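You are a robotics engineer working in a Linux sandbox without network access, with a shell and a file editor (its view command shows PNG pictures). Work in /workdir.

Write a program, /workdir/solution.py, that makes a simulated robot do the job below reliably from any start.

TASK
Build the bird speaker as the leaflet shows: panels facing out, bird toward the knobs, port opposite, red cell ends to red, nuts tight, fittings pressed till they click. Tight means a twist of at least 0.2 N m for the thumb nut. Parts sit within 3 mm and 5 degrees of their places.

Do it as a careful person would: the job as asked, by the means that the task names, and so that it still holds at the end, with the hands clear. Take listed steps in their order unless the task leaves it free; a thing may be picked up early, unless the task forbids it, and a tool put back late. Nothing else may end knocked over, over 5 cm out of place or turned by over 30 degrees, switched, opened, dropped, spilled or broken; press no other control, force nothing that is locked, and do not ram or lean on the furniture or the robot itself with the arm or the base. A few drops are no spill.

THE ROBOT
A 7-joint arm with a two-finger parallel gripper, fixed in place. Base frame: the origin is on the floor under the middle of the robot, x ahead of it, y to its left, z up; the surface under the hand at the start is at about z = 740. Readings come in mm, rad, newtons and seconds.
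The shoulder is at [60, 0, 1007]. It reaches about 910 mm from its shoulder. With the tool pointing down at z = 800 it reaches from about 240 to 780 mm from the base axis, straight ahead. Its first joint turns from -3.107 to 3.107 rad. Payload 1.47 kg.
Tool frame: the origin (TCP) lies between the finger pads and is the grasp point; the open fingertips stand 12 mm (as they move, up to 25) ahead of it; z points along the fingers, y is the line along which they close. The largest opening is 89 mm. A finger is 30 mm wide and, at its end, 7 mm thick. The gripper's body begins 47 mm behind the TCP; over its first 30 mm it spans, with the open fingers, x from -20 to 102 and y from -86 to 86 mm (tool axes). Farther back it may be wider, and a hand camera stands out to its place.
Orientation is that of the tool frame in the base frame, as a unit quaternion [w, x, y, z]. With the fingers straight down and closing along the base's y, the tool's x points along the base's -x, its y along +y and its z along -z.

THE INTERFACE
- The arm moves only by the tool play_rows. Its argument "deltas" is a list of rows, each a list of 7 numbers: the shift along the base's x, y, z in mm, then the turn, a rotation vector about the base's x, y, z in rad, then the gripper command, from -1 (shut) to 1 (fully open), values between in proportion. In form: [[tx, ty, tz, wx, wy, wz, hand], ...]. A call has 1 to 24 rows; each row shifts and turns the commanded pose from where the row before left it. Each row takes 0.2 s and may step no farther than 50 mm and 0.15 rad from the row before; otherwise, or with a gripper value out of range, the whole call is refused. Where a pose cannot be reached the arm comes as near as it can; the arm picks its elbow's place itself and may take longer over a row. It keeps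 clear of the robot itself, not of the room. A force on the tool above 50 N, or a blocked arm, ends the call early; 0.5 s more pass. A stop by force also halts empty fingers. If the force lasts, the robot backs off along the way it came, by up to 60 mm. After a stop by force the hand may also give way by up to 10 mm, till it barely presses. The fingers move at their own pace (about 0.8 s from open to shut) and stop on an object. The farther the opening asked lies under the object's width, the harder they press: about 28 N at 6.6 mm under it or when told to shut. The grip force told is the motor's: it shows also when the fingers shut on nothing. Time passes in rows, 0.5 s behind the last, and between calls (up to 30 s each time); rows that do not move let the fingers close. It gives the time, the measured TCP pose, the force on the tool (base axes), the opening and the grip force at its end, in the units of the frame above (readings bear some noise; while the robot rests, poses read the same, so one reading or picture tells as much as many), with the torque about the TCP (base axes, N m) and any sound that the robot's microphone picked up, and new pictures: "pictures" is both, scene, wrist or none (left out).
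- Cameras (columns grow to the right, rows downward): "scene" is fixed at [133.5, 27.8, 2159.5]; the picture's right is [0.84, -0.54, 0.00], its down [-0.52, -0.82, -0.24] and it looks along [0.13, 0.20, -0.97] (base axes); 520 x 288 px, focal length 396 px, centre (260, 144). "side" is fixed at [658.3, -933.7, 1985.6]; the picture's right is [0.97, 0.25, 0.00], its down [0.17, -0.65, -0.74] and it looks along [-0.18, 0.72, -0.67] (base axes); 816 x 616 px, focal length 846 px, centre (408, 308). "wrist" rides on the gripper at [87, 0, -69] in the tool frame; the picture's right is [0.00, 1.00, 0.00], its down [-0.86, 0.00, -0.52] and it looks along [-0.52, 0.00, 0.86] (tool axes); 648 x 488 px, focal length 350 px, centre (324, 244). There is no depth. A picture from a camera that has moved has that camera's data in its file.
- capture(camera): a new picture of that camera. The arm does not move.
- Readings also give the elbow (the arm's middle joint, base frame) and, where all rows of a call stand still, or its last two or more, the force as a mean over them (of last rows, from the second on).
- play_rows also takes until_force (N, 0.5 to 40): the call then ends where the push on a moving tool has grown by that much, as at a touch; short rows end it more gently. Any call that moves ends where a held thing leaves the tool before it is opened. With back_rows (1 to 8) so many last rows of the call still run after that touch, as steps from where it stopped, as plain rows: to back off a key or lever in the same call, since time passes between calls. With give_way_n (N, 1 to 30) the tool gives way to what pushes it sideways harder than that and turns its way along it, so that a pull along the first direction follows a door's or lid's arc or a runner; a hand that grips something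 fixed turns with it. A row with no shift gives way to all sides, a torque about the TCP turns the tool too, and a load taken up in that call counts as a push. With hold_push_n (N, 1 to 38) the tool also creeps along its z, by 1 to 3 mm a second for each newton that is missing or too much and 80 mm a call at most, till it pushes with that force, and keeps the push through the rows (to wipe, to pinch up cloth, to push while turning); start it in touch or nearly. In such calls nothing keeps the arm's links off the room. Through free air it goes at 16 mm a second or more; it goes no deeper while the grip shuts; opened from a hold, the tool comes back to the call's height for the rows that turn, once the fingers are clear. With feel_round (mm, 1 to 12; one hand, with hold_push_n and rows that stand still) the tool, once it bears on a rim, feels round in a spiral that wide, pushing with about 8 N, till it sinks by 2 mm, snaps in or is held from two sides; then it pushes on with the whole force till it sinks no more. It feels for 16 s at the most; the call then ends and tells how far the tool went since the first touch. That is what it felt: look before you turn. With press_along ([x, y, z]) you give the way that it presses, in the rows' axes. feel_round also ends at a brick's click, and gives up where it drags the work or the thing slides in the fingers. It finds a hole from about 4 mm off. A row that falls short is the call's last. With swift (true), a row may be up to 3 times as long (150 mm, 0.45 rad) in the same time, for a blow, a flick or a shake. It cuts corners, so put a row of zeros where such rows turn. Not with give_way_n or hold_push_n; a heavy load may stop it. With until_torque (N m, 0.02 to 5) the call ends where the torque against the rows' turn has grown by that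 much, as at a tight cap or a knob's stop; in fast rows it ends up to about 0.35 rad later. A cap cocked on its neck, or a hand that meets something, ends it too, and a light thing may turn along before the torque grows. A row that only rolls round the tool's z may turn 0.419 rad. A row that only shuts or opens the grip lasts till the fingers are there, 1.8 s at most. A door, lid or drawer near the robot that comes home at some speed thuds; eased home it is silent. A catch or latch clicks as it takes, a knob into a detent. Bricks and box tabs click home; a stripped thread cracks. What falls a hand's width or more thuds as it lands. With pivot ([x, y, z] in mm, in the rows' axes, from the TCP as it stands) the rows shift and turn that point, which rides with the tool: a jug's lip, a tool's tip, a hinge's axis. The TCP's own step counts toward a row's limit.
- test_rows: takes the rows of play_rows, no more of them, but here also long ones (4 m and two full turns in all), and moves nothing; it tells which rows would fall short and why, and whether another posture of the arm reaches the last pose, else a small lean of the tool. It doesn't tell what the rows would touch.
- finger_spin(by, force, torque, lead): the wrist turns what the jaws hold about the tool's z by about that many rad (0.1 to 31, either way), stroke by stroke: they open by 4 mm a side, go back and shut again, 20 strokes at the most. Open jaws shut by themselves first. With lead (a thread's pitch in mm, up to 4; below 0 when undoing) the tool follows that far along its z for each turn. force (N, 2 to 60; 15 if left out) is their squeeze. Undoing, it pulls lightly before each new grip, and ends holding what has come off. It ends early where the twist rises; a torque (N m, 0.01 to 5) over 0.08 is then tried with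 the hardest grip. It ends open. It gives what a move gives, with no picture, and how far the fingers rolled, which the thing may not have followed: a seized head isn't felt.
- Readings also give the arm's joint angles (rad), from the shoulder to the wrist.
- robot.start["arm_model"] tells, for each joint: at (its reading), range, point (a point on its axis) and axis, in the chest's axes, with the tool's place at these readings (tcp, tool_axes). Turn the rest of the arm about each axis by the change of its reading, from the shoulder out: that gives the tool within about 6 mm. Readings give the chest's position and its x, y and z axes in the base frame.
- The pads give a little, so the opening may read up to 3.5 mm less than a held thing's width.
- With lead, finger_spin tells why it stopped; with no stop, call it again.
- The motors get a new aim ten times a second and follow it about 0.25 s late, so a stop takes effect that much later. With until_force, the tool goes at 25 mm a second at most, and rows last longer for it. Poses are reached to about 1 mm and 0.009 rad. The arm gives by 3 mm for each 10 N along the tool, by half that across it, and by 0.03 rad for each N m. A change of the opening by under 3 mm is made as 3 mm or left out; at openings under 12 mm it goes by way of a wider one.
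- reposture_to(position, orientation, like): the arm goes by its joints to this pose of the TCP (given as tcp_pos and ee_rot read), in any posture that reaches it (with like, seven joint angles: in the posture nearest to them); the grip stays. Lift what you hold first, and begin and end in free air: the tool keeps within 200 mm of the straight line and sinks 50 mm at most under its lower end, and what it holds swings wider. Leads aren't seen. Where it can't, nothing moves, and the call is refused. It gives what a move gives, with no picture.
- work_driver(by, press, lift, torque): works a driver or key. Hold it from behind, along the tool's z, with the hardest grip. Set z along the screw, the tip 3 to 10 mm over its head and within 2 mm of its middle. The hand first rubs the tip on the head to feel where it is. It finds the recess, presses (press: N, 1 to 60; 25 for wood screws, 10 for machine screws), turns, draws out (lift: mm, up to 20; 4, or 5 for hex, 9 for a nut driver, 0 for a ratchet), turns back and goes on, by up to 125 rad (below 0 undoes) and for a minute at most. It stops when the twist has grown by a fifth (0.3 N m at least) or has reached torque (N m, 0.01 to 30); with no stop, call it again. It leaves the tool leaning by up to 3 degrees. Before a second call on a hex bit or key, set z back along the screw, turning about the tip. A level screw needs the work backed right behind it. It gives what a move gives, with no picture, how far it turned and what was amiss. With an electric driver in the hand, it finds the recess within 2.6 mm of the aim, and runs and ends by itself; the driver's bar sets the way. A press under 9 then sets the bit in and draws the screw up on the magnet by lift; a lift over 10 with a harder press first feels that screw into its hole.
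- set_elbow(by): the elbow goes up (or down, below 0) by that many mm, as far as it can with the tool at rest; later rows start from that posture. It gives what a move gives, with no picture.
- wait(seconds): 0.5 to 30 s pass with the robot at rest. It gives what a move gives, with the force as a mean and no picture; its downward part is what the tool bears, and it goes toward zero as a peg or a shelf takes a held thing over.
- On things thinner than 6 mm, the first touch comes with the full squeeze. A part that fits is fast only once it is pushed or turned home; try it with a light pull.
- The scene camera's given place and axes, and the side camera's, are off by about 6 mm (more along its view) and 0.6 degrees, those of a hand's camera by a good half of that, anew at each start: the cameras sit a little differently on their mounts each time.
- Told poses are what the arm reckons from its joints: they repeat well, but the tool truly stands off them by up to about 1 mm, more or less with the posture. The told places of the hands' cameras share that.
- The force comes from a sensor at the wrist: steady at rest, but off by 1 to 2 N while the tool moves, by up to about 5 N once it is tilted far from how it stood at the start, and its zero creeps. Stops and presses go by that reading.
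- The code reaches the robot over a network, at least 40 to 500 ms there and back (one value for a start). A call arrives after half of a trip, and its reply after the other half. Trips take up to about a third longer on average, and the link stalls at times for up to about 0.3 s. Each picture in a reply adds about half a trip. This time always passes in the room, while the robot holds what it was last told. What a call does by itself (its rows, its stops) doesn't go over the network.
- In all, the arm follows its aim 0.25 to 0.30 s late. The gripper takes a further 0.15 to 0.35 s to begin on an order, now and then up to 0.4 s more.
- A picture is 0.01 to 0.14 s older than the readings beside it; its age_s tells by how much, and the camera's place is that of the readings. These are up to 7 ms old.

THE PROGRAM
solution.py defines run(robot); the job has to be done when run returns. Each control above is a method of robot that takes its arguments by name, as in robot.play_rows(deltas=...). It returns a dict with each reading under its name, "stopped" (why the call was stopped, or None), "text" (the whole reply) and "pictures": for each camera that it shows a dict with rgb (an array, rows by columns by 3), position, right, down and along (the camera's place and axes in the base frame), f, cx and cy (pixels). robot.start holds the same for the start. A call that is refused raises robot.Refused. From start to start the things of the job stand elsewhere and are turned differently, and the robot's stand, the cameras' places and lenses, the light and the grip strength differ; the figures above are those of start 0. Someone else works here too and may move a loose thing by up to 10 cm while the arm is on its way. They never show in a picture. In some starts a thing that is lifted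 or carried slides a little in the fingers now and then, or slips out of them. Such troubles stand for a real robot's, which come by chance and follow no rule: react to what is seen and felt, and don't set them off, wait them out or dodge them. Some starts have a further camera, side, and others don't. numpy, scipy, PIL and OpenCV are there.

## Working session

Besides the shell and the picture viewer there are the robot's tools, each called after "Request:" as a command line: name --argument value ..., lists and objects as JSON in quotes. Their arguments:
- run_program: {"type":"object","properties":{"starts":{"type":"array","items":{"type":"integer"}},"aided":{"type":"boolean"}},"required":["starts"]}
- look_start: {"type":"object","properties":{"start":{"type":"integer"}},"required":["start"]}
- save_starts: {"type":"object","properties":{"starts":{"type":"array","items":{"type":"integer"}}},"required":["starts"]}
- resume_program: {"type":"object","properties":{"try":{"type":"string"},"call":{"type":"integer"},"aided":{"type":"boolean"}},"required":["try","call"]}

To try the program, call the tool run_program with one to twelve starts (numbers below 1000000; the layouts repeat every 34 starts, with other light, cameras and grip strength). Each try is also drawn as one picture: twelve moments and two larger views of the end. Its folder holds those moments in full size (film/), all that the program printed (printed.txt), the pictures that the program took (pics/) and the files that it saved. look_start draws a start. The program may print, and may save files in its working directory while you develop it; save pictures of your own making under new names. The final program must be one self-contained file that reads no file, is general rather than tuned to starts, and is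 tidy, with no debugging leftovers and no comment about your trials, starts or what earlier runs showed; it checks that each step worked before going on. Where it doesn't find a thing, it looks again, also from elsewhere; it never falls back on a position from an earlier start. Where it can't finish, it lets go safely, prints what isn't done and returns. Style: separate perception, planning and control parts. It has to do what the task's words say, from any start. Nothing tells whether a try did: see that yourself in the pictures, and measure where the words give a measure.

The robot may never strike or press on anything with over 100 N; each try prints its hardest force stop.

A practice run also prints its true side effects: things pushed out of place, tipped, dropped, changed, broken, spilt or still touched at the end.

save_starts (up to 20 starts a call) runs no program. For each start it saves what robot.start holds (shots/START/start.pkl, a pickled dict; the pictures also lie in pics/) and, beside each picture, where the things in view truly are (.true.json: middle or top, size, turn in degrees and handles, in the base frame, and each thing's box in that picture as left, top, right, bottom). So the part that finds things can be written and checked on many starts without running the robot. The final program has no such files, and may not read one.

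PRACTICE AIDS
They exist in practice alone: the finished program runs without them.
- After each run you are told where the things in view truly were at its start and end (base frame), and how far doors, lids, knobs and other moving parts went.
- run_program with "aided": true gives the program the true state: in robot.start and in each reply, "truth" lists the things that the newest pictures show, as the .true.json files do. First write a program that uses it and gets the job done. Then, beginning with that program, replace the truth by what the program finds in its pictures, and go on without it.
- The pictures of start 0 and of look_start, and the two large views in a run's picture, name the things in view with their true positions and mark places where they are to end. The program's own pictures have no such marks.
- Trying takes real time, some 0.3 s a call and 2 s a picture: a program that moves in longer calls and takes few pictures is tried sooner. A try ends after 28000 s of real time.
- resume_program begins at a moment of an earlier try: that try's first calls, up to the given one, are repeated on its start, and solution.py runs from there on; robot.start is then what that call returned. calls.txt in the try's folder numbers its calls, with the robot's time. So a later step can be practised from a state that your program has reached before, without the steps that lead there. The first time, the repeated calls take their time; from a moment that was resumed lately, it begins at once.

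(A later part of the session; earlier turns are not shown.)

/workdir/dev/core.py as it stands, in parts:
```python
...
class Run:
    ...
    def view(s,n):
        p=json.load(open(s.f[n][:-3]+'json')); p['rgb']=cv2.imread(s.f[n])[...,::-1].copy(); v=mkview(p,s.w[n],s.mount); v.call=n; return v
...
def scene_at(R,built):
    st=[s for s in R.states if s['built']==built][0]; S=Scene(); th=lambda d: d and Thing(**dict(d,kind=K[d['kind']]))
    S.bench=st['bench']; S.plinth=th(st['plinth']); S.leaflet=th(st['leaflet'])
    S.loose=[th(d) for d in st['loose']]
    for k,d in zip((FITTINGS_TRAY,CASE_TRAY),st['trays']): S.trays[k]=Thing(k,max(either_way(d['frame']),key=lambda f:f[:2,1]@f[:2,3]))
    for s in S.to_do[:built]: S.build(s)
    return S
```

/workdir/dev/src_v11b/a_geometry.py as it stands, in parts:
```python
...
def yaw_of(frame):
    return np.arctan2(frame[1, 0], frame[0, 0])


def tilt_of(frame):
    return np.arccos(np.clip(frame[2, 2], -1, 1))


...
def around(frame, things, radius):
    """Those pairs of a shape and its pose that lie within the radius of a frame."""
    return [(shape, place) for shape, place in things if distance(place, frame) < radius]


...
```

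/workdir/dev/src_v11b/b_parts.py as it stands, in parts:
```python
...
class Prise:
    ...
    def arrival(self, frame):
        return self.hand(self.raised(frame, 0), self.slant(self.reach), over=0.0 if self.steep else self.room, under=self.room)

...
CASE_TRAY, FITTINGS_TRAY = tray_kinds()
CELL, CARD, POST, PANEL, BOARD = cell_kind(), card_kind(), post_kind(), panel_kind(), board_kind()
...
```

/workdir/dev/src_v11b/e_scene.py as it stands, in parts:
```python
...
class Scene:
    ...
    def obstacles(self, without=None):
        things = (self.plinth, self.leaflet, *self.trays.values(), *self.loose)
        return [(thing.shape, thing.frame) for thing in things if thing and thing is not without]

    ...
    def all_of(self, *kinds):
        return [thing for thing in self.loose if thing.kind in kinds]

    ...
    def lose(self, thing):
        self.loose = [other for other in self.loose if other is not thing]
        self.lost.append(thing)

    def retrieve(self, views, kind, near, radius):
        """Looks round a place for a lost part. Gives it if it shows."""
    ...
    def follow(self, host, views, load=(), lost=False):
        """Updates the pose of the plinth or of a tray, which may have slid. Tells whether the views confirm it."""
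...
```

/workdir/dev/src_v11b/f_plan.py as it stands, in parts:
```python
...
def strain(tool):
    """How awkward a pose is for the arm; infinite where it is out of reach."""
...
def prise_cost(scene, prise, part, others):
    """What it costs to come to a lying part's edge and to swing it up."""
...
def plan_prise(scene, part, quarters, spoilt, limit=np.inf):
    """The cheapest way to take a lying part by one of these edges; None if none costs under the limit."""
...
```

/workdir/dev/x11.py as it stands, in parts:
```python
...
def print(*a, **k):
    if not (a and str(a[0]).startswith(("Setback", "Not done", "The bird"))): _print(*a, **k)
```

```bash
cd /workdir && awk '$1>=394 && $1<=412' runs/058_start147/log.txt | cut -c1-220; echo; awk '$1>=124 && $1<=162' runs/058_start153/log.txt | grep -v "play_rows" | cut -c1-220; cat src/h_look.py
```

```text
394 grip 65.60 17.80 [-0.3  0.2  0.4] [0.0 0.0 0.0 | -0 0 0]
397 held 0.58 [-0.3 -0.3 0.8 | -0 -2 3]
399 laid [-0.2 -7.2 0.5 | -2 2 -3] [0.  0.2 1.1]
405 case tray 0.34 [-0.5 -22.4 0.7 | -0 -0 15]
405 search panel 0.98 [118.8 550.8 754.7] 86.10
405 search panel 0.96 [119.  550.7 753.8] 95.02
405 panel 0.04 -0.02 0.11
405 carving [0.15 0.12 0.62 0.18]
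405 fallen panel [0.66 0.55 0.66 0.55] 0.04 bird
410 search panel 1.01 [118.7 550.9 754.2] 84.95
410 search panel 0.95 [118.7 550.9 754.1] 95.16
410 panel 0.04 -0.02 0.11
410 carving [0.15 0.14 0.65 0.2 ]
410 fallen panel [0.73 0.52 0.73 0.52] 0.04 bird
410 prise 8.00 None
410 plan 0.10 0.00 0.00 1.57
411 spot 0.78 0.23 [-0.1 0.1 -0.4 | -4 0 7]

124 grip 59.80 27.50 [0.1 0.  0.1] [-0.3 0.3 -0.1 | 1 1 1]
126 held 0.62 [-0.6 0.1 -0.4 | -1 -4 0]
128 laid [0.2 -5.4 -0.3 | 2 1 1] [-0.2  0.   0.8]
133 search amplifier card 1.16 [389.2 509.1 750.8] 90.03
133 search amplifier card 1.08 [389.2 509.  751.5] 91.68
139 search amplifier card 0.99 [389.1 508.7 750.9] 90.66
139 search amplifier card 0.92 [389.1 508.7 751.6] 92.71
139 prise 8.00 None
139 plan 6.83 1.90 0.00 1.18
140 spot 0.77 0.79 [-0.3 -0.7 -0.7 | -6 -1 5]
144 grip 59.80 27.90 [ 0.   0.  -0.2] [0.6 -0.0 -0.1 | -2 -2 1]
146 held 0.62 [-0.5 -0.0 0.2 | 1 5 -1]
148 laid [0.6 -5.9 0.2 | -2 -1 2] [-0.2 -0.1  0.8]
154 search amplifier card 1.09 [390.3 509.  751.3] 90.14
154 search amplifier card 1.02 [390.3 508.9 752.1] 91.54
161 search amplifier card 0.94 [390.3 508.7 750.9] 90.31
161 search amplifier card 0.87 [390.3 508.7 751.1] 90.84
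161 prise 8.00 None
161 plan 5.97 0.40 0.00 1.18
162 spot 0.76 0.84 [-0.6 -0.4 -0.6 | 2 -2 -7]


# =============================================================================
# Control: looking about
# =============================================================================

SEARCHES = 2    # of the whole bench for a lost part, in one step


@dataclass
class Hold:
    part: Thing
    grip: Grip
    held: np.ndarray    # the part's pose in the tool's frame
    tries: int = 0      # how often it has been aimed at its seat
    slotted: int = 0    # and at a slot in its tray


class Lookout:
    """Carries the hand over the bench, and takes the pictures from which the scene is known."""

    def __init__(self, robot):
        self.arm = Arm(robot)
        self.scene = Scene()
        self.hold = None
        self.leads = []     # places that are still to be searched for a lost part
        self.searches = 0

    @property
    def load(self):
        return [(self.hold.part.shape, self.hold.held)] if self.hold else []

    def way_up(self, tool):
        return climb(tool, self.scene.bench + HEADROOM - lowest(tool, self.load))

    def travel(self, goal, look=False):
        """Goes up into free air, across, and down to the goal."""
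        arm = self.arm
        if norm((goal - arm.aim)[:2, 3]) < 10 and angle_between(goal, arm.aim) < 0.1:
            arm.move([goal], look=look)
        else:
            arm.move([*self.way_up(arm.aim), *self.way_up(goal)[::-1], goal], look=look)

    def look_at(self, target, eye, heading=None, headroom=HEADROOM):
        if not self.hold and abs(self.arm.swivel) > 1.6:
            self.limber_up()
        tool = viewpoint(self.scene, target, eye, self.arm.tool, self.load, heading, headroom)
        if tool is None:
            raise Setback("no view of the place can be had")
        self.travel(tool, look=True)
        self.arm.view.carried = self.load
        return self.arm.view

    def overlook(self, direction, radius, height):
        spoke = np.array([np.cos(direction), np.sin(direction), 0])
        foot = SHOULDER * (1, 1, 0) + self.scene.bench * Z
        return self.look_at(foot + radius * spoke, foot + (radius - 70) * spoke + height * Z, heading=direction)

    def look_round(self, place, height, twist=0.0, far=300.0, headroom=HEADROOM):
        """Views from three sides of a place at this height over the bench."""
        target = np.r_[place[:2], self.scene.bench + height]
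        toward = np.arctan2(*(SHOULDER - target)[1::-1]) + twist
        eyes = [target + far * np.array([0.433 * np.cos(toward + turn), 0.433 * np.sin(toward + turn), 1]) for turn in (-1.9, 0, 1.9)]
        return [self.look_at(target, eye, headroom=headroom) for eye in eyes]

    def sweep(self):
        """Views of the bench to both sides of the plinth."""
        frame = self.scene.plinth.frame
        radius = norm(frame[:2, 3] - SHOULDER[:2]) + 70
        return [self.overlook(bearing(frame) + side, radius, 400) for side in (-0.4, 0.4)]

    def find_plinth(self):
        """Looks from high up, in one direction after the other. Gives the view that shows the plinth."""
        scene = self.scene
        first = bearing(scene.plinth.frame if scene.plinth else self.arm.tool)
        for turn in (0, 0.4, -0.4, 0.9, -0.9, 1.5, -1.5):
            view = self.overlook(first + turn, 570, 520)
            middle = SHOULDER + 570 * np.array([np.cos(first + turn), np.sin(first + turn), 0])
            shape = scene.plinth.shape if scene.plinth else PLINTH.shape
            for certainty, frame in find([view], replace(PLINTH, shape=shape), scene.rest(PLINTH), middle, 400):
                note("plinth found", certainty, frame[:3, 3])
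                if certainty > 0.15:
                    scene.plinth = scene.plinth or Thing(PLINTH, frame)
                    scene.plinth.frame = frame
                    return view
        raise Setback("the plinth is not to be seen")

    def calibrate(self, wide):
        scene, views = self.scene, [wide]
        centre, middle = scene.plinth.frame[:3, 3], bearing(scene.plinth.frame)
        for turn, height, pitch in ((2.2, 200, 0), (0.8, 270, 0.35), (-0.8, 210, -0.2), (-2.2, 270, 0.2)):
            tool = flat(*centre[:2], scene.bench + height, middle + turn) @ DOWNWARD
            tool = tool @ pose((0, 0, height - 40), pitch * Y) @ pose((0, 0, 40 - height))
            self.travel(drawn_in(tool, EASY_STRETCH + 10), look=True)
            views.append(self.arm.view)
        support = scene.calibrate(views)
        note("calibration", support, twist_of(self.arm.mount), scene.bench)
        if support < 0.4:
            self.arm.mount[:] = np.eye(4)
            raise Setback("the views of the plinth disagree")
        scene.read_holders(views[1:])

    def limber_up(self):
        """Takes the hand high up, where the arm can set its elbow upright, and does so."""
        arm, height = self.arm, self.scene.bench + 360
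        try:
            arm.move([*climb(arm.aim, height - arm.aim[2, 3]), flat(340, 290, height, 0.8) @ DOWNWARD])
        except Setback:     # the arm may be in its own way
            if norm(arm.force) > 10 or self.way_up(shifted(arm.tool, 5 * Z)):
                raise
        arm.straighten_elbow()

    def keep_limber(self):
        if abs(self.arm.swivel) > 1.0:
            self.limber_up()

    def survey(self):
        scene = self.scene
        self.limber_up()
        views = [self.find_plinth()]
        self.calibrate(views[0])
        views += self.sweep()
        centre = scene.plinth.frame[:3, 3]
        for _, frame in find(views, LEAFLET, scene.rest(LEAFLET), centre, 400):
            scene.leaflet = Thing(LEAFLET, frame)
        for tray, kinds, height in ((FITTINGS_TRAY, FITTINGS, 20), (CASE_TRAY, CASE, 60)):
            scene.locate(views, [kind for kind in kinds if kind is not CARD], centre, 520)
            if not scene.all_of(*kinds):
                raise Setback(f"the {tray.name} is not to be seen")
            places = np.array([thing.frame[:2, 3] for thing in scene.all_of(*kinds)])
            middle = np.mean(np.percentile(places, (15, 85), axis=0), axis=0)
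            close = self.look_round(middle, height)
            scene.locate(close, kinds, middle, 280)
            if not (scene.all_of(kinds[0]) and scene.locate_tray(close, tray, scene.all_of(*kinds))):
                raise Setback(f"the {tray.name} is not to be made out")
        for kind in PARTS:
            self.seek(kind)
        show("survey", views, scene.obstacles(), False)

    def inspect(self, place, twist=0.0):
        """Brings what is known of a place up to date. What turns up there is looked at more closely."""
        scene, views = self.scene, self.look_round(place, 35, twist)
        for part in scene.review(views, place, 160):
            if part.fallen or abs(part.frame[2, 3] - scene.rest(part.kind)[2, 3]) > 1.5 or part.kind.fall.mark:
                close = self.look_round(part.middle, part.middle[2] - scene.bench, twist + 0.6, 135 + part.kind.radius, 35)
                scene.lose(part)
                scene.retrieve(close + views[1:2], part.kind, part.middle, 15 + part.kind.radius / 2)

    def seek(self, kind):
        """Looks for the parts of a kind that are not accounted for: over the whole bench, then closely at place after place.

        After a setback the search goes on where it left off."""
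        scene, frame = self.scene, self.scene.plinth.frame
        while scene.missing(kind) > 0:
            twist = 0.5 * (-1) ** self.searches
            if self.leads:
                self.inspect(self.leads.pop(0), twist)
            elif self.searches < SEARCHES:
                note("lacking", kind.name)
                views = [self.overlook(bearing(frame) + side + 0.2 * twist, radius, 380)
                         for side, radius in ((-0.7, 560), (-0.3, 720), (0, 450), (0.3, 720), (0.7, 560))]
                self.leads, self.searches = scene.leads(views, kind), self.searches + 1
            else:
                return
        self.leads, self.searches = [], 0

    def face_panel(self, panel, side=0):
        """Looks at the near or the far side of a panel, where its lean shows."""
        turn = sorted(spaced(2), key=lambda turn: turned(panel.frame, turn)[:2, 1] @ (SHOULDER - panel.frame[:3, 3])[:2])[side]
        front = turned(upright(panel.frame), turn)
        view = self.look_at(carry(front, (0, 0, 55)), carry(front, (0, -170, 260)))
        if not panel.face:
            panel.frame = panel.frame @ flat(0, 0, 0, turn)
        if not self.scene.refit(panel, [view], fit_leaning):
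            raise Setback("a panel is not where it was seen", front[:3, 3])
        return view

    def name_panels(self):
        """Reads each panel's relief, from the side that faces the robot first."""
        for panel in (panel for panel in self.scene.all_of(PANEL) if not panel.face and not panel.fallen):
            readings = []
            for side in (0, 1):
                view = self.face_panel(panel, side)
                readings.append((*read_panel(view, panel.frame), panel.frame, carving(view, panel.frame)))
                if readings[-1][0] > PLAIN_BACK:
                    break
            _, panel.face, panel.frame, panel.carving = max(readings, key=lambda reading: reading[0])
```

```bash
cd /workdir && cat src/e_scene.py; cat dev/wrap.py
```

```text
# =============================================================================
# Perception: what is known of the bench
# =============================================================================

BORNE_OUT = 0.42    # the least merit of a fit that is believed
CLEAR_EDGES = 0.55  # with so much support a part is believed even where shadow or sheen hides its colour


@dataclass(eq=False)
class Thing:
    kind: Kind
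    frame: np.ndarray
    face: str = ""
    shape: Shape = None     # with all that is built on it
    carving: np.ndarray = None

    def __post_init__(self):
        self.shape = self.shape or self.kind.shape

    @property
    def top(self):
        return carry(self.frame, self.shape.skin)[:, 2].max()

    @property
    def middle(self):
        return carry(self.frame, self.kind.fall.middle)

    @property
    def fallen(self):
        return tilt_of(self.frame) > UPRIGHT


class Scene:
    """The plinth with all that is built on it, the leaflet, the trays and the loose parts."""

    def __init__(self):
        self.bench = 740.0
        self.plinth = None
        self.leaflet = None
        self.trays = {}
        self.loose = []
        self.lost = []      # parts as they were last known
        self.to_do = leaflet_steps()

    def build(self, step):
        self.to_do.remove(step)
        self.plinth.shape = Shape().add(self.plinth.shape, np.eye(4)).add(step.kind.shape, step.seat)

    def obstacles(self, without=None):
        things = (self.plinth, self.leaflet, *self.trays.values(), *self.loose)
        return [(thing.shape, thing.frame) for thing in things if thing and thing is not without]

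    def rest(self, kind):
        return flat(0, 0, self.bench + kind.stands)

    def all_of(self, *kinds):
        return [thing for thing in self.loose if thing.kind in kinds]

    def missing(self, kind):
        return sum(step.kind is kind for step in self.to_do) - len(self.all_of(kind))

    def floor_at(self, point):
        """The height of the level surface under a point."""
        def within(thing, half_sizes, centre=(0, 0)):
            return (np.abs(carry(inverse(thing.frame), point)[:2] - centre) < half_sizes).all()

        if within(self.plinth, (69, 69)) and all(step.kind is not BOARD for step in self.to_do):
            return self.bench + BOX_TOP
        if within(self.plinth, (77, 100), (0, -23)):
            return self.bench + DECK
        return self.bench + TRAY_FLOOR * any(within(tray, (130, 145)) for tray in self.trays.values())

    def calibrate(self, views):
        """Finds how the camera sits on its mount, and the bench's height, from views round the plinth."""
        for reach in (7, 3, 2):
            self.plinth.frame = fit_mount(views, PLINTH.shape, self.plinth.frame, reach)
        self.bench = self.plinth.frame[2, 3]
        return min(fit_shape([view], PLINTH.shape, self.plinth.frame, [1e-4] * 6, reach=1).support for view in views)

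    def read_holders(self, views):
        """Turns each cell's seat so that its red end comes to the holder's red end."""
        reds = [view.likeness("red") for view in views]
        for step in (step for step in self.to_do if step.kind is CELL):
            seats = either_way(step.seat)
            shares = [colour_share(views, reds, carry(self.plinth.frame @ seat, HOLDER_END)) for seat in seats]
            note("holder", *shares)
            step.seat = seats[np.argmax(shares)]

    def locate(self, views, kinds, near, radius):
        """Looks anew for all the parts of these kinds, as they stand in their tray."""
        self.loose = [thing for thing in self.loose if thing.kind not in kinds]
        for kind in kinds:
            for certainty, frame in find(views, kind, self.rest(kind), near, radius, self.missing(kind), self.obstacles()):
                note("found", kind.name, certainty, frame[:3, 3])
                if certainty > (0.2 if kind.guises > 1 else 0.28):
                    self.loose.append(Thing(kind, frame))

    def worth(self, views, kind, fit):
        """The merit of a fit, less where it floats or sinks in, or where a thing of its colour lies right behind it."""
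        points, middle = carry(fit.frame, kind.shape.skin), carry(fit.frame, kind.fall.middle)
        others = around(fit.frame, self.obstacles(), 350)
        gap = min(points[:, 2].min() - self.floor_at(middle), gap_between(kind.shape, fit.frame, others))
        alike = [(thing.shape, thing.frame) for thing in self.loose if thing.kind.paint[0][0] == kind.paint[0][0]]
        backed = np.mean([not view.sees(np.array([2 * middle - view.eye]), alike)[0] for view in views])
        mark = np.clip(mark_evidence(views, kind, fit.frame), -0.3, 0.1)
        return merit(views, kind, fit) + mark - 0.3 * backed ** 2 - 0.02 * np.clip(abs(gap) - 3, 0, 10)

    def discount_leaflet(self, views, kind):
        if kind is PANEL and self.leaflet:
            for view in views:
                view.discount_paper(view.covered(self.leaflet.shape, self.leaflet.frame))

    def search(self, views, kind, near, radius):
        """Poses of a part that may lie anyhow round a place, each with its worth; the best first."""
        self.discount_leaflet(views, kind)
        others = around(pose(near), self.obstacles(), radius + 300)
        floors = {self.floor_at(near + offset) for offset in band(0, radius + 10, 0, 60)}
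        standing = {self.rest(kind)[2, 3], *(() if kind in (PANEL, CARD) else (kind.lying(np.eye(4), floor)[2, 3] for floor in floors))}
        level = [fit_close(views, kind, frame, others)
                 for height in standing for _, frame in find(views, kind, flat(0, 0, height), near, radius, 1, others)]
        level += [fit_lying(views, kind, guess, others)
                  for guess in fallen_guesses(views, kind, kind.fall.rests, floors, near, radius, others)[:8]]
        guesses = fallen_guesses(views, kind, kind.fall.turns, {self.bench + 18, *floors}, near, radius, others)[:12]
        guesses += [thing.frame for thing in self.lost if thing.kind is kind and norm(thing.middle - near) < max(radius, 30)]
        free = sorted(level + [fit_fallen(views, kind, guess, others) for guess in guesses], key=lambda fit: -self.worth(views, kind, fit))
        ranked = [(self.worth(views, kind, fit) + 0.08, fit) for fit in level]
        ranked += [(self.worth(views, kind, fit), fit) for fit in free + [polish(views, kind, fit, others) for fit in free[:2]]]
        return [(worth, levelled(kind, fit.frame)) for worth, fit in sorted(ranked, key=lambda entry: -entry[0])
                if not overlaps(kind.shape, fit.frame, others)]

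    def hints(self, views, kind):
        """Places anywhere on the bench at which a lost part may lie; the likeliest first."""
        self.discount_leaflet(views, kind)
        near, others = self.plinth.frame[:3, 3], self.obstacles()
        guesses = [frame for _, frame in find(views, kind, self.rest(kind), near, 600, self.missing(kind) + 1, others)]
        guesses += fallen_guesses(views, kind, kind.fall.turns[::2], [self.bench + 5], near, 600, others)[:8]
        fits = [fit_fallen(views, kind, guess, others) for guess in guesses]
        places = []
        for fit in sorted(fits, key=lambda fit: -merit(views, kind, fit) - 0.1 * fit.support):
            place = carry(fit.frame, kind.fall.middle)
            if fit.support > 0.3 and all(norm(place - other) > 100 for other in places):
                note("hint", kind.name, merit(views, kind, fit), fit.support, place)
                places.append(place)
        return places[:self.missing(kind) + 1]

    def leads(self, views, kind):
        """Where to look closely for a lost part: at the hints near the work, at patches that cover the work, at the other hints."""
        first, second = (tray.frame[:3, 3] for tray in self.trays.values())
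        across = 90 * np.cross(Z, unit(second - first))
        patches = [first + share * (second - first) + side * across for share in np.linspace(-0.15, 1.15, 5) for side in (-1, 1)]
        formers = [thing.middle for thing in self.lost if thing.kind is kind] or [self.plinth.frame[:3, 3]]
        patches.sort(key=lambda patch: norm(np.subtract(formers, patch)).min())
        hints = [(norm(np.subtract(patches, place)).min() < 170, place) for place in self.hints(views, kind)]
        return [place for near, place in hints if near] + patches + [place for near, place in hints if not near]

    def lose(self, thing):
        self.loose = [other for other in self.loose if other is not thing]
        self.lost.append(thing)

    def retrieve(self, views, kind, near, radius):
        """Looks round a place for a lost part. Gives it if it shows."""
        ranked = self.search(views, kind, near, radius)
        for worth, frame in ranked[:2]: note("search", kind.name, worth, carry(frame, kind.fall.middle).round(1), np.degrees(tilt_of(frame)))
        if not ranked or ranked[0][0] < BORNE_OUT + 0.08:
            return None
        part = Thing(kind, ranked[0][1])
        show("found", views, [(kind.shape, part.frame)])
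        former = min((thing for thing in self.lost if thing.kind is kind),
                     key=lambda thing: distance(thing.frame, part.frame), default=part)
        self.lost = [thing for thing in self.lost if thing is not former]
        if kind is PANEL and part.fallen:
            read_fallen_panel(views, part, former, self.obstacles())
        if kind is POST and part.fallen:
            part.frame = min(part.frame, end_for_end(kind, part.frame), key=lambda frame: distance(frame, former.frame))
        self.loose.append(part)
        return part

    def review(self, views, near, radius):
        """Checks the parts thought to lie round a place, and looks there for lost ones. Gives those that it finds."""
        for tray in self.trays.values():
            if norm(tray.frame[:2, 3] - near[:2]) < 200:
                self.follow(tray, views)
        known = [thing for thing in self.loose if norm(thing.middle[:2] - near[:2]) < radius - 15]
        found = [self.retrieve(views, kind, near, radius) for kind in PARTS for _ in range(self.missing(kind))]
        for thing in known:
            if not self.refit(thing, views, fit_leaning if thing.kind is PANEL else fit_standing):
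                self.lose(thing)
        if any(thing in self.lost for thing in known):
            found += [self.retrieve(views, kind, near, radius) for kind in PARTS for _ in range(self.missing(kind))]
        return [part for part in found if part]

    def locate_tray(self, views, kind, parts):
        """Looks for the tray round some parts, the first of which lies square in it. Tells whether it shows."""
        places = np.array([part.frame[:2, 3] for part in parts])
        guess = flat(*(places.min(axis=0) + places.max(axis=0)) / 2, self.bench, yaw_of(parts[0].frame))
        yaws = np.add.outer(spaced(4), np.linspace(-0.08, 0.08, 9)).ravel()
        others = [(part.shape, part.frame) for part in parts]
        fit = max((fit_resting(views, kind, start, others, 2, 0.02)
                   for start in edge_guesses(views, kind.shape, turns(guess, yaws), others, 50)[:4]), key=lambda fit: fit.support)
        note("tray", fit.support, twist_of(inverse(parts[0].frame) @ fit.frame))
        if fit.support > 0.4:
            self.trays[kind] = Thing(kind, fit.frame)
        return fit.support > 0.4

    def free_slots(self):
        """The panels' slots that nothing stands in or lies on."""
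        things = [(thing.shape, thing.frame) for thing in self.loose]
        slots = [self.trays[CASE_TRAY].frame @ slot for slot in SLOTS]
        return [slot for slot in slots if gap_between(PANEL.shape, slot, things) > 2]

    def follow(self, host, views, load=(), lost=False):
        """Updates the pose of the plinth or of a tray, which may have slid. Tells whether the views confirm it."""
        guess, spread = host.frame, [3, 3, 0.3, 1e-4, 1e-4, 0.02]
        others = around(guess, [*self.obstacles(without=host), *load], 300)
        fit = fit_shape(views, host.shape, guess, spread, others)
        if lost or fit.support < 0.55:
            guess = edge_guesses(views, host.shape, turns(guess, np.linspace(-0.15, 0.15, 15)), others, 16)[0]
            fit = max(fit, fit_shape(views, host.shape, guess, spread, others), key=lambda fit: fit.support)
        note(host.kind.name, fit.support, twist_of(inverse(host.frame) @ fit.frame))
        if fit.support > 0.45:
            host.frame = shifted(fit.frame, (self.bench + host.kind.stands - fit.frame[2, 3]) * Z)
        return fit.support > 0.45

    def refit(self, thing, views, fitter):
        """Updates a loose part's pose from close views. Tells whether they confirm it."""
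        kind, fitter = thing.kind, fit_loose if thing.fallen else fitter
        fit = fitter(views, kind, thing.frame, around(thing.frame, self.obstacles(without=thing), 300))
        note("spot", fit.support, paint_share(views, kind, fit.frame), twist_of(inverse(thing.frame) @ fit.frame))
        show("spot", views, [(kind.shape, fit.frame)])
        unmoved = distance(fit.frame, thing.frame) < 1
        if fit.support < (BORNE_OUT if unmoved else CLEAR_EDGES) and merit(views, kind, fit) < BORNE_OUT:
            return False
        thing.frame = levelled(kind, fit.frame) if thing.fallen else fit.frame
        return True

    def fit_on_seat(self, views, step):
        """Where a part is that should lie on its seat, or at least over it; None if it isn't there."""
        place, shape, others = self.plinth.frame @ step.seat, step.kind.shape, self.obstacles()
        heights = np.arange(0, step.mouth + 6, 2.0)
        best = heights[np.argmax(edge_share(views, shape, place, others, np.outer(heights, Z)))]
        fit = max((fit_shape(views, shape, shifted(place, height * Z), [0.4, 0.4, 2, 0.015, 0.015, 0.02], others)
                   for height in {0.0, best}), key=lambda fit: fit.support)
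        note("seated", fit.support, paint_share(views, step.kind, fit.frame), twist_of(inverse(place) @ fit.frame))
        show("seated", views, [(shape, fit.frame), (self.plinth.shape, self.plinth.frame)])
        clear = step.kind in CASE and fit.support >= CLEAR_EDGES
        return fit.frame if clear or merit(views, step.kind, fit) >= BORNE_OUT else None


def paint_share(views, kind, frame):
    paint = kind.paint if tilt_of(frame) < UPRIGHT else kind.fall.paint
    return min(colour_share(views, [view.likeness(colour) for view in views], carry(frame, points)) for colour, points in paint)


def merit(views, kind, fit):
    """How well edges and colours together bear a fit out."""
    paint = paint_share(views, kind, fit.frame)
    return fit.support * (0.5 + paint) if paint > 0.12 and fit.support > 0.3 else 0.0


def fit_close(views, kind, guess, others):
    """Fits a part that has hardly moved since it was last seen."""
    return fit_resting(views, kind, guess, others, 2, 0.03)


def fit_standing(views, kind, guess, others):
    """Fits a part near the guess. It may have been nudged, or be turned to one of its look-alikes."""
    fit = fit_resting(views, kind, guess, others, 6, 0.06)
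    if kind.guises > 1:
        shares = guise_shares(views, kind, fit.frame, others)
        if shares.max() > shares[0] + 0.05:
            note("guises", shares)
            fit = fit_resting(views, kind, turned(fit.frame, spaced(len(shares))[np.argmax(shares)]), others, 1.0, 0.03)
    for _, frame in find(views, kind, flat(0, 0, guess[2, 3]), guess[:3, 3], 25, others=others):
        afresh = fit_resting(views, kind, frame, others, 1.0, 0.03)
        if merit(views, kind, afresh) > max(merit(views, kind, fit), 0.5 * fit.support) + 0.1:
            note("afresh", merit(views, kind, fit), merit(views, kind, afresh))
            fit = afresh
    return fit


def fit_leaning(views, kind, guess, others):
    """Fits a panel near the guess. It may lean either way in its slot."""
    frames = [upright(guess) @ pose(turn=lean * X) for lean in np.linspace(-SLOT_LEAN, SLOT_LEAN, 15)]
    starts = [guess, *edge_guesses(views, kind.shape, frames, others, 21, 1.0)[:3]]
    return max((fit_close(views, kind, start, others) for start in starts), key=lambda fit: fit.support)


def read_fallen_panel(views, panel, former, others):
    """Makes out which side of a fallen panel is up, and which edge is its top."""
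    view = max(views, key=lambda view: abs(unit(view.eye - panel.middle) @ panel.frame[:3, 1]))
    frame = min(either_way(panel.frame), key=lambda frame: (view.eye - panel.middle) @ frame[:3, 1])
    fits = [fit_loose(views, PANEL, spun(frame, angle), around(frame, others, 350)) for angle in spaced(4)]
    relief, face = read_panel(view, fits[0].frame)
    sided = [fit.frame if relief > PLAIN_BACK else either_way(fit.frame)[1] for fit in fits]
    scores = [fit.support - 0.04 * angle_between(frame, former.frame) for fit, frame in zip(fits, sided)]
    if relief > PLAIN_BACK and former.face == "bird" and former.carving is not None:
        likes = [np.mean([same_carving(carving(view, fit.frame), former.carving) for view in views]) for fit in fits]
        note("carving", np.array(likes))
        scores = np.add(scores, likes)
    note("fallen panel", np.array([fit.support for fit in fits]), relief, face)
    panel.frame, panel.carving = sided[np.argmax(scores)], former.carving
    panel.face = face if relief > PLAIN_BACK and not former.face else former.face


def fit_held(view, kind, held, grip, others):
    """Where a part lies in the hand. It tends to sag; a knock may also shift and turn it between the pads."""
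    down = -view.tool[2, :3]
    pads = view.tool @ pose((0, 0, finger_length(grip.width) - 5), np.arctan2(down[0], down[2]) * Y)
    guess, expected = view.tool @ held, len(visible_edges(view, kind.shape, view.tool @ held, others)[0])

    def likeliest(axis, angles, x, y, z):
        slides = np.stack(np.meshgrid(x, y, z), -1).reshape(-1, 3)
        frames, shifts = [pads @ pose(turn=angle * axis) @ inverse(pads) @ guess for angle in angles], slides @ pads[:3, :3].T
        shares = np.array([edge_share([view], kind.shape, frame, others, shifts, expected) for frame in frames])
        oddness = np.add.outer(40 * np.abs(angles), norm(slides[:, :2]) + np.maximum(0.15 * slides[:, 2], -slides[:, 2]))
        swing, shift = np.unravel_index(np.argmax(shares - 0.03 * np.log1p(oddness)), shares.shape)
        return shifted(frames[swing], shifts[shift])

    if grip.makeshift:
        guess = likeliest(X, np.linspace(-0.25, 0.25, 81), np.arange(-4, 4.1), np.arange(-3.5, 3.6, 0.5), np.arange(-16, 4.1, 4))
    moved = likeliest(Y, np.linspace(-0.3, 0.3, 21), np.arange(-10, 10.1, 0.5), 0.0, np.arange(-10, 14.1, 0.5))
    spread = [0.5, 0.6, 1.0, 0.03 if grip.makeshift else 0.004, 0.012, 0.004]
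    stays, moves = (fit_shape([view], kind.shape, start, spread, others, 2.0, inverse(start) @ pads) for start in (guess, moved))
    doubt = 0.03 + angle_between(stays.frame, moves.frame) ** 2
    fit = moves if moves.support > max(stays.support + doubt, 0.35) else stays
    return Fit(inverse(view.tool) @ fit.frame, fit.support)


# ---- development harness ----
import pickle, base64, traceback
np.set_printoptions(suppress=True, linewidth=250, precision=2)
_log = open("log.txt", "w"); _n = [0]; _k = [0]
_KINDS = {k.name: k for k in (PLINTH, LEAFLET, CASE_TRAY, FITTINGS_TRAY, CELL, CARD, POST, PANEL, BOARD, NUT, SPEAKER, GRILLE, KNOB)}
def _fmt(a):
    if isinstance(a, (float, np.floating)): return "%.2f" % a
    if isinstance(a, np.ndarray) and a.shape == (6,): return "[%.1f %.1f %.1f | %.0f %.0f %.0f]" % (*a[:3], *(1000 * a[3:]))
    return str(a).replace("\n", " ")
def note(*a): print(_n[0], *map(_fmt, a), file=_log, flush=True)
def show(name, views, items, crop=True):
    for view in views:
        s = 2
        im = cv2.resize(view.rgb, None, fx=s, fy=s, interpolation=cv2.INTER_CUBIC)
        for shape, frame in items:
            P, T = visible_edges(view, shape, frame, [o for o in items if o[1] is not frame])
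            for u, v in (view.project(carry(frame, P)) + .5) * s - .5: im[int(round(v)):int(round(v)) + 2, int(round(u)):int(round(u)) + 2] = (0, 255, 0)
        _k[0] += 1
        cv2.imwrite("o_%04d_%03d_%s.jpg" % (view.call, _k[0], name), im[..., ::-1], [1, 85])
_vi = View.__init__
def _vinit(self, picture, opening, mount): _vi(self, picture, opening, mount); self.rgb = picture["rgb"]; self.call = _n[0]
View.__init__ = _vinit
_tr = open("trace.txt", "w")
def trace(*a): print(_n[0], *map(_fmt, a), file=_tr, flush=True)
def state(b, name, target):
    arm = b.arm
    note(name, twist_of(inverse(target.frame) @ arm.tool @ b.hold.held), np.round(arm.force, 1), "c%d" % arm.clicks, "w%.1f" % arm.opening,
         *[line[:60].replace("stopped in row", "row") for line in arm.reply["text"].split("\n") if not re.match(r"(t:|tcp_pos|ee_rot|force|mean force|moment|width|grip_force|joint|elbow|chest|strokes)", line)])
def _state(b):
    th = lambda t: t and dict(kind=t.kind.name, frame=t.frame, face=t.face, carving=t.carving)
    s = b.scene
    return dict(call=_n[0], mount=b.arm.mount, offsets=b.arm.offsets, hand=2*b.arm.asked/FULL_OPENING-1, aim=b.arm.aim, tare=b.arm.tare, bench=s.bench, plinth=th(s.plinth), leaflet=th(s.leaflet),
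                loose=[th(t) for t in s.loose], trays=[th(t) for t in s.trays.values()], built=20 - len(s.to_do))
_states = []
def checkpoint(b, step):
    _states.append(pickle.loads(pickle.dumps(_state(b)))); pickle.dump(_states, open("states.pkl", "wb"))
    note("=====", 20 - len(b.scene.to_do), step.name, "t", b.arm.reply["t"])
    if 20 - len(b.scene.to_do) >= STOP: raise SystemExit
def _restore(b, st):
    th = lambda d: d and Thing(**dict(d, kind=_KINDS[d["kind"]]))
    s = b.scene; _n[0] = st["call"]
    b.arm.mount[:] = st["mount"]; b.arm.offsets = list(st["offsets"]); b.arm.asked = (st["hand"]+1)/2*FULL_OPENING; b.arm.aim = st["aim"]; b.arm.tare = st.get("tare", np.zeros(3))
    s.bench = st["bench"]; s.plinth = th(st["plinth"]); s.leaflet = th(st["leaflet"])
    s.loose = [th(d) for d in st["loose"]]
    for k, d in zip((FITTINGS_TRAY, CASE_TRAY), st["trays"]): s.trays[k] = Thing(k, max(either_way(d["frame"]), key=lambda f: f[:2, 1] @ f[:2, 3]))
    for step in s.to_do[:st["built"]]: s.build(step)
class _Robot:
    def __init__(self, robot): self._r = robot; self.start = robot.start; self.Refused = robot.Refused; self.calls = open("replies.txt", "w"); self.pics = {}
    def __getattr__(self, name):
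        def call(**k):
            _n[0] += 1
            o = getattr(self._r, name)(**k)
            p = (o.get("pictures") or {}).get("wrist")
            if p: self.pics[_n[0]] = o["width"]; pickle.dump(self.pics, open("widths.pkl", "wb"))
            rows = k.pop("deltas", None)
            print(_n[0], name, k, "" if rows is None else "%d rows %s hand %.2f" % (len(rows), np.sum(rows, 0)[:6], rows[-1][6]), "->", o["text"].replace("\n", " | ")[:900],
                  *([[(t["name"][:9], *t.get("centre", ()), t.get("yaw"), t.get("tilt")) for t in o["truth"]]] if o.get("truth") else []), file=self.calls, flush=True)
            return o
        return call
def run(robot):
    if STATE and not robot.start.get("pictures"): robot.start["pictures"] = robot.capture(camera="wrist")["pictures"]
    b = Builder(_Robot(robot))
    if STATE: _restore(b, pickle.loads(base64.b64decode(STATE)))
    try: b.run()
    except SystemExit: pass
    except Exception: note(traceback.format_exc()); print(traceback.format_exc()[-160:])
    print("built", 20 - len(b.scene.to_do))
```

```bash
cd /workdir && cat > dev/t60.py <<'EOF'
exec(open('/workdir/dev/core.py').read())
for name,kind,face,calls,near in (('058_start147',PANEL,'bird',range(403,411),(118.7,550.9,754.)),('058_start153',CARD,'',range(131,140),(389.1,508.7,751.)),('058_start153',CARD,'',range(152,162),(390.1,508.7,751.))):
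    R=Run(name); st=[s for s in R.states if s['call']<calls[0]][-1]; S=scene_at(R,st['built'])
    part=[p for p in S.all_of(kind) if p.face==face][0] if any(p.face==face for p in S.all_of(kind)) else None
    S.lose(part)
    V=[R.view(n) for n in calls if n in R.f]
    if kind is PANEL: S.follow(S.trays[CASE_TRAY],V[-6:-3],lost=True)
    part=S.retrieve(V[-3:],kind,np.array(near),40)
    print(name,st['built'],len(V),part.middle,tilt_of(part.frame))
    for q in range(4 if kind is PANEL else 1):
        others = around(part.frame, S.obstacles(without=part), 520)
        pr=plan_prise(S,part,[q],[])
        print('  edge',q, pr and (pr.bite,pr.reach,round(pr.cost+strain(pr.arrival(part.frame)[0])+prise_cost(S,pr,part,others),2)))
EOF
timeout 550 python3 dev/t60.py
```

```text
058_start147 8 6 [118.737 550.895 754.163] 1.6606100785793803
  edge 0 None
  edge 1 None
  edge 2 None
  edge 3 None
058_start153 2 6 [389.083 508.71  750.783] 1.5811925127247664
  edge 0 (3.5, 8, np.float64(6.21))
058_start153 2 6 [390.304 508.703 750.75 ] 1.5737330931532947
  edge 0 (3.5, 8, np.float64(6.1))
```

```bash
cd /workdir && grep -E "case tray|^[0-9]+ tray" runs/058_start147/log.txt | head -30; python3 - <<'EOF'
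exec(open('/workdir/dev/core.py').read())
R=Run('058_start147')
last=None
for n,T in R.truth:
    for t in T:
        if 'tray' in t[0] or 'case' in t[0]:
            if last!=t and t[0].startswith('case'): print(n,t); last=t
print({t[0] for n,T in R.truth for t in T})
for s in R.states: print(s['built'],s['call'],[(d['frame'][:3,3].round(1),round(yaw_of(d['frame']),3)) for d in s['trays']])
EOF
```

```text
14 tray 0.69 [-54.9 -34.7 -15.1 | 0 0 -1570]
18 tray 0.72 [-59.7 -98.1 -7.2 | 18 -0 0]
141 case tray 0.59 [0.1 -0.0 0.4 | -0 -0 1]
286 case tray 0.62 [0.3 0.2 0.5 | -0 0 -0]
311 case tray 0.56 [0.6 12.2 0.3 | -0 0 -32]
338 case tray 0.52 [-2.5 0.5 1.0 | -0 -0 -4]
361 case tray 0.36 [-2.2 -24.1 0.1 | -0 0 -0]
368 case tray 0.35 [-2.3 -24.2 0.1 | -0 -0 0]
382 case tray 0.33 [-0.8 -24.4 -0.1 | -0 -0 24]
405 case tray 0.34 [-0.5 -22.4 0.7 | -0 -0 15]
424 case tray 0.33 [-0.9 -22.5 0.6 | -0 0 18]
445 case tray 0.41 [-0.4 -24.6 0.2 | -0 -0 20]
466 case tray 0.41 [-0.8 -25.0 0.7 | -0 -0 20]
487 case tray 0.38 [-0.8 -24.6 0.4 | -0 -0 18]
510 case tray 0.43 [0.6 -24.9 0.9 | -0 -0 20]
529 case tray 0.38 [-0.4 -24.9 0.4 | -0 -0 19]
550 case tray 0.39 [-0.5 -25.0 0.4 | -0 -0 18]
573 case tray 0.43 [0.2 -24.7 0.9 | 0 -0 22]
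595 case tray 0.39 [-0.5 -24.9 0.3 | -0 -0 19]
616 case tray 0.33 [-1.1 -22.9 0.1 | -0 0 -7]
637 case tray 0.40 [-0.6 -25.0 0.3 | -0 -0 20]
658 case tray 0.38 [-0.9 -24.9 0.3 | -0 -0 16]
681 case tray 0.42 [0.3 -24.8 1.0 | -0 -0 20]
702 case tray 0.41 [-0.4 -25.3 0.3 | -0 -0 21]
730 case tray 0.33 [-0.4 -21.9 0.1 | 0 0 -17]
751 case tray 0.42 [-0.3 -25.1 0.7 | -0 -0 21]
772 case tray 0.42 [-0.5 -25.0 0.3 | -0 -0 20]
793 case tray 0.34 [-1.0 -23.0 0.3 | 0 0 -8]
816 case tray 0.34 [-0.9 -22.8 0.3 | 0 -0 -5]
837 case tray 0.35 [-0.9 -23.3 0.1 | 0 0 -1]
{'brass gri', 'top board', 'speaker p', 'small lou', 'amplifier', 'port pane', 'battery c', 'corner po', 'bird pane', 'rosette p', 'wooden kn'}
0 18 [(array([523.4, 230.8, 740.9]), np.float64(-0.624)), (array([116.7, 631.1, 740.5]), np.float64(-0.755))]
1 39 [(array([523.4, 230.8, 740.9]), np.float64(-0.624)), (array([116.7, 631.1, 740.5]), np.float64(-0.755))]
2 94 [(array([523.4, 230.4, 739.9]), np.float64(-0.623)), (array([116.7, 631.1, 740.5]), np.float64(-0.755))]
3 128 [(array([523.4, 230.4, 739.9]), np.float64(-0.623)), (array([116.7, 631.1, 740.5]), np.float64(-0.755))]
4 163 [(array([523.4, 230.4, 739.9]), np.float64(-0.623)), (array([116.7, 631. , 739.9]), np.float64(-0.755))]
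5 187 [(array([523.4, 230.4, 739.9]), np.float64(-0.623)), (array([116.7, 631. , 739.9]), np.float64(-0.755))]
6 212 [(array([523.4, 230.4, 739.9]), np.float64(-0.623)), (array([116.7, 631. , 739.9]), np.float64(-0.755))]
7 236 [(array([523.4, 230.4, 739.9]), np.float64(-0.623)), (array([116.7, 631. , 739.9]), np.float64(-0.755))]
8 271 [(array([523.4, 230.4, 739.9]), np.float64(-0.623)), (array([116.7, 631. , 739.9]), np.float64(-0.755))]
```

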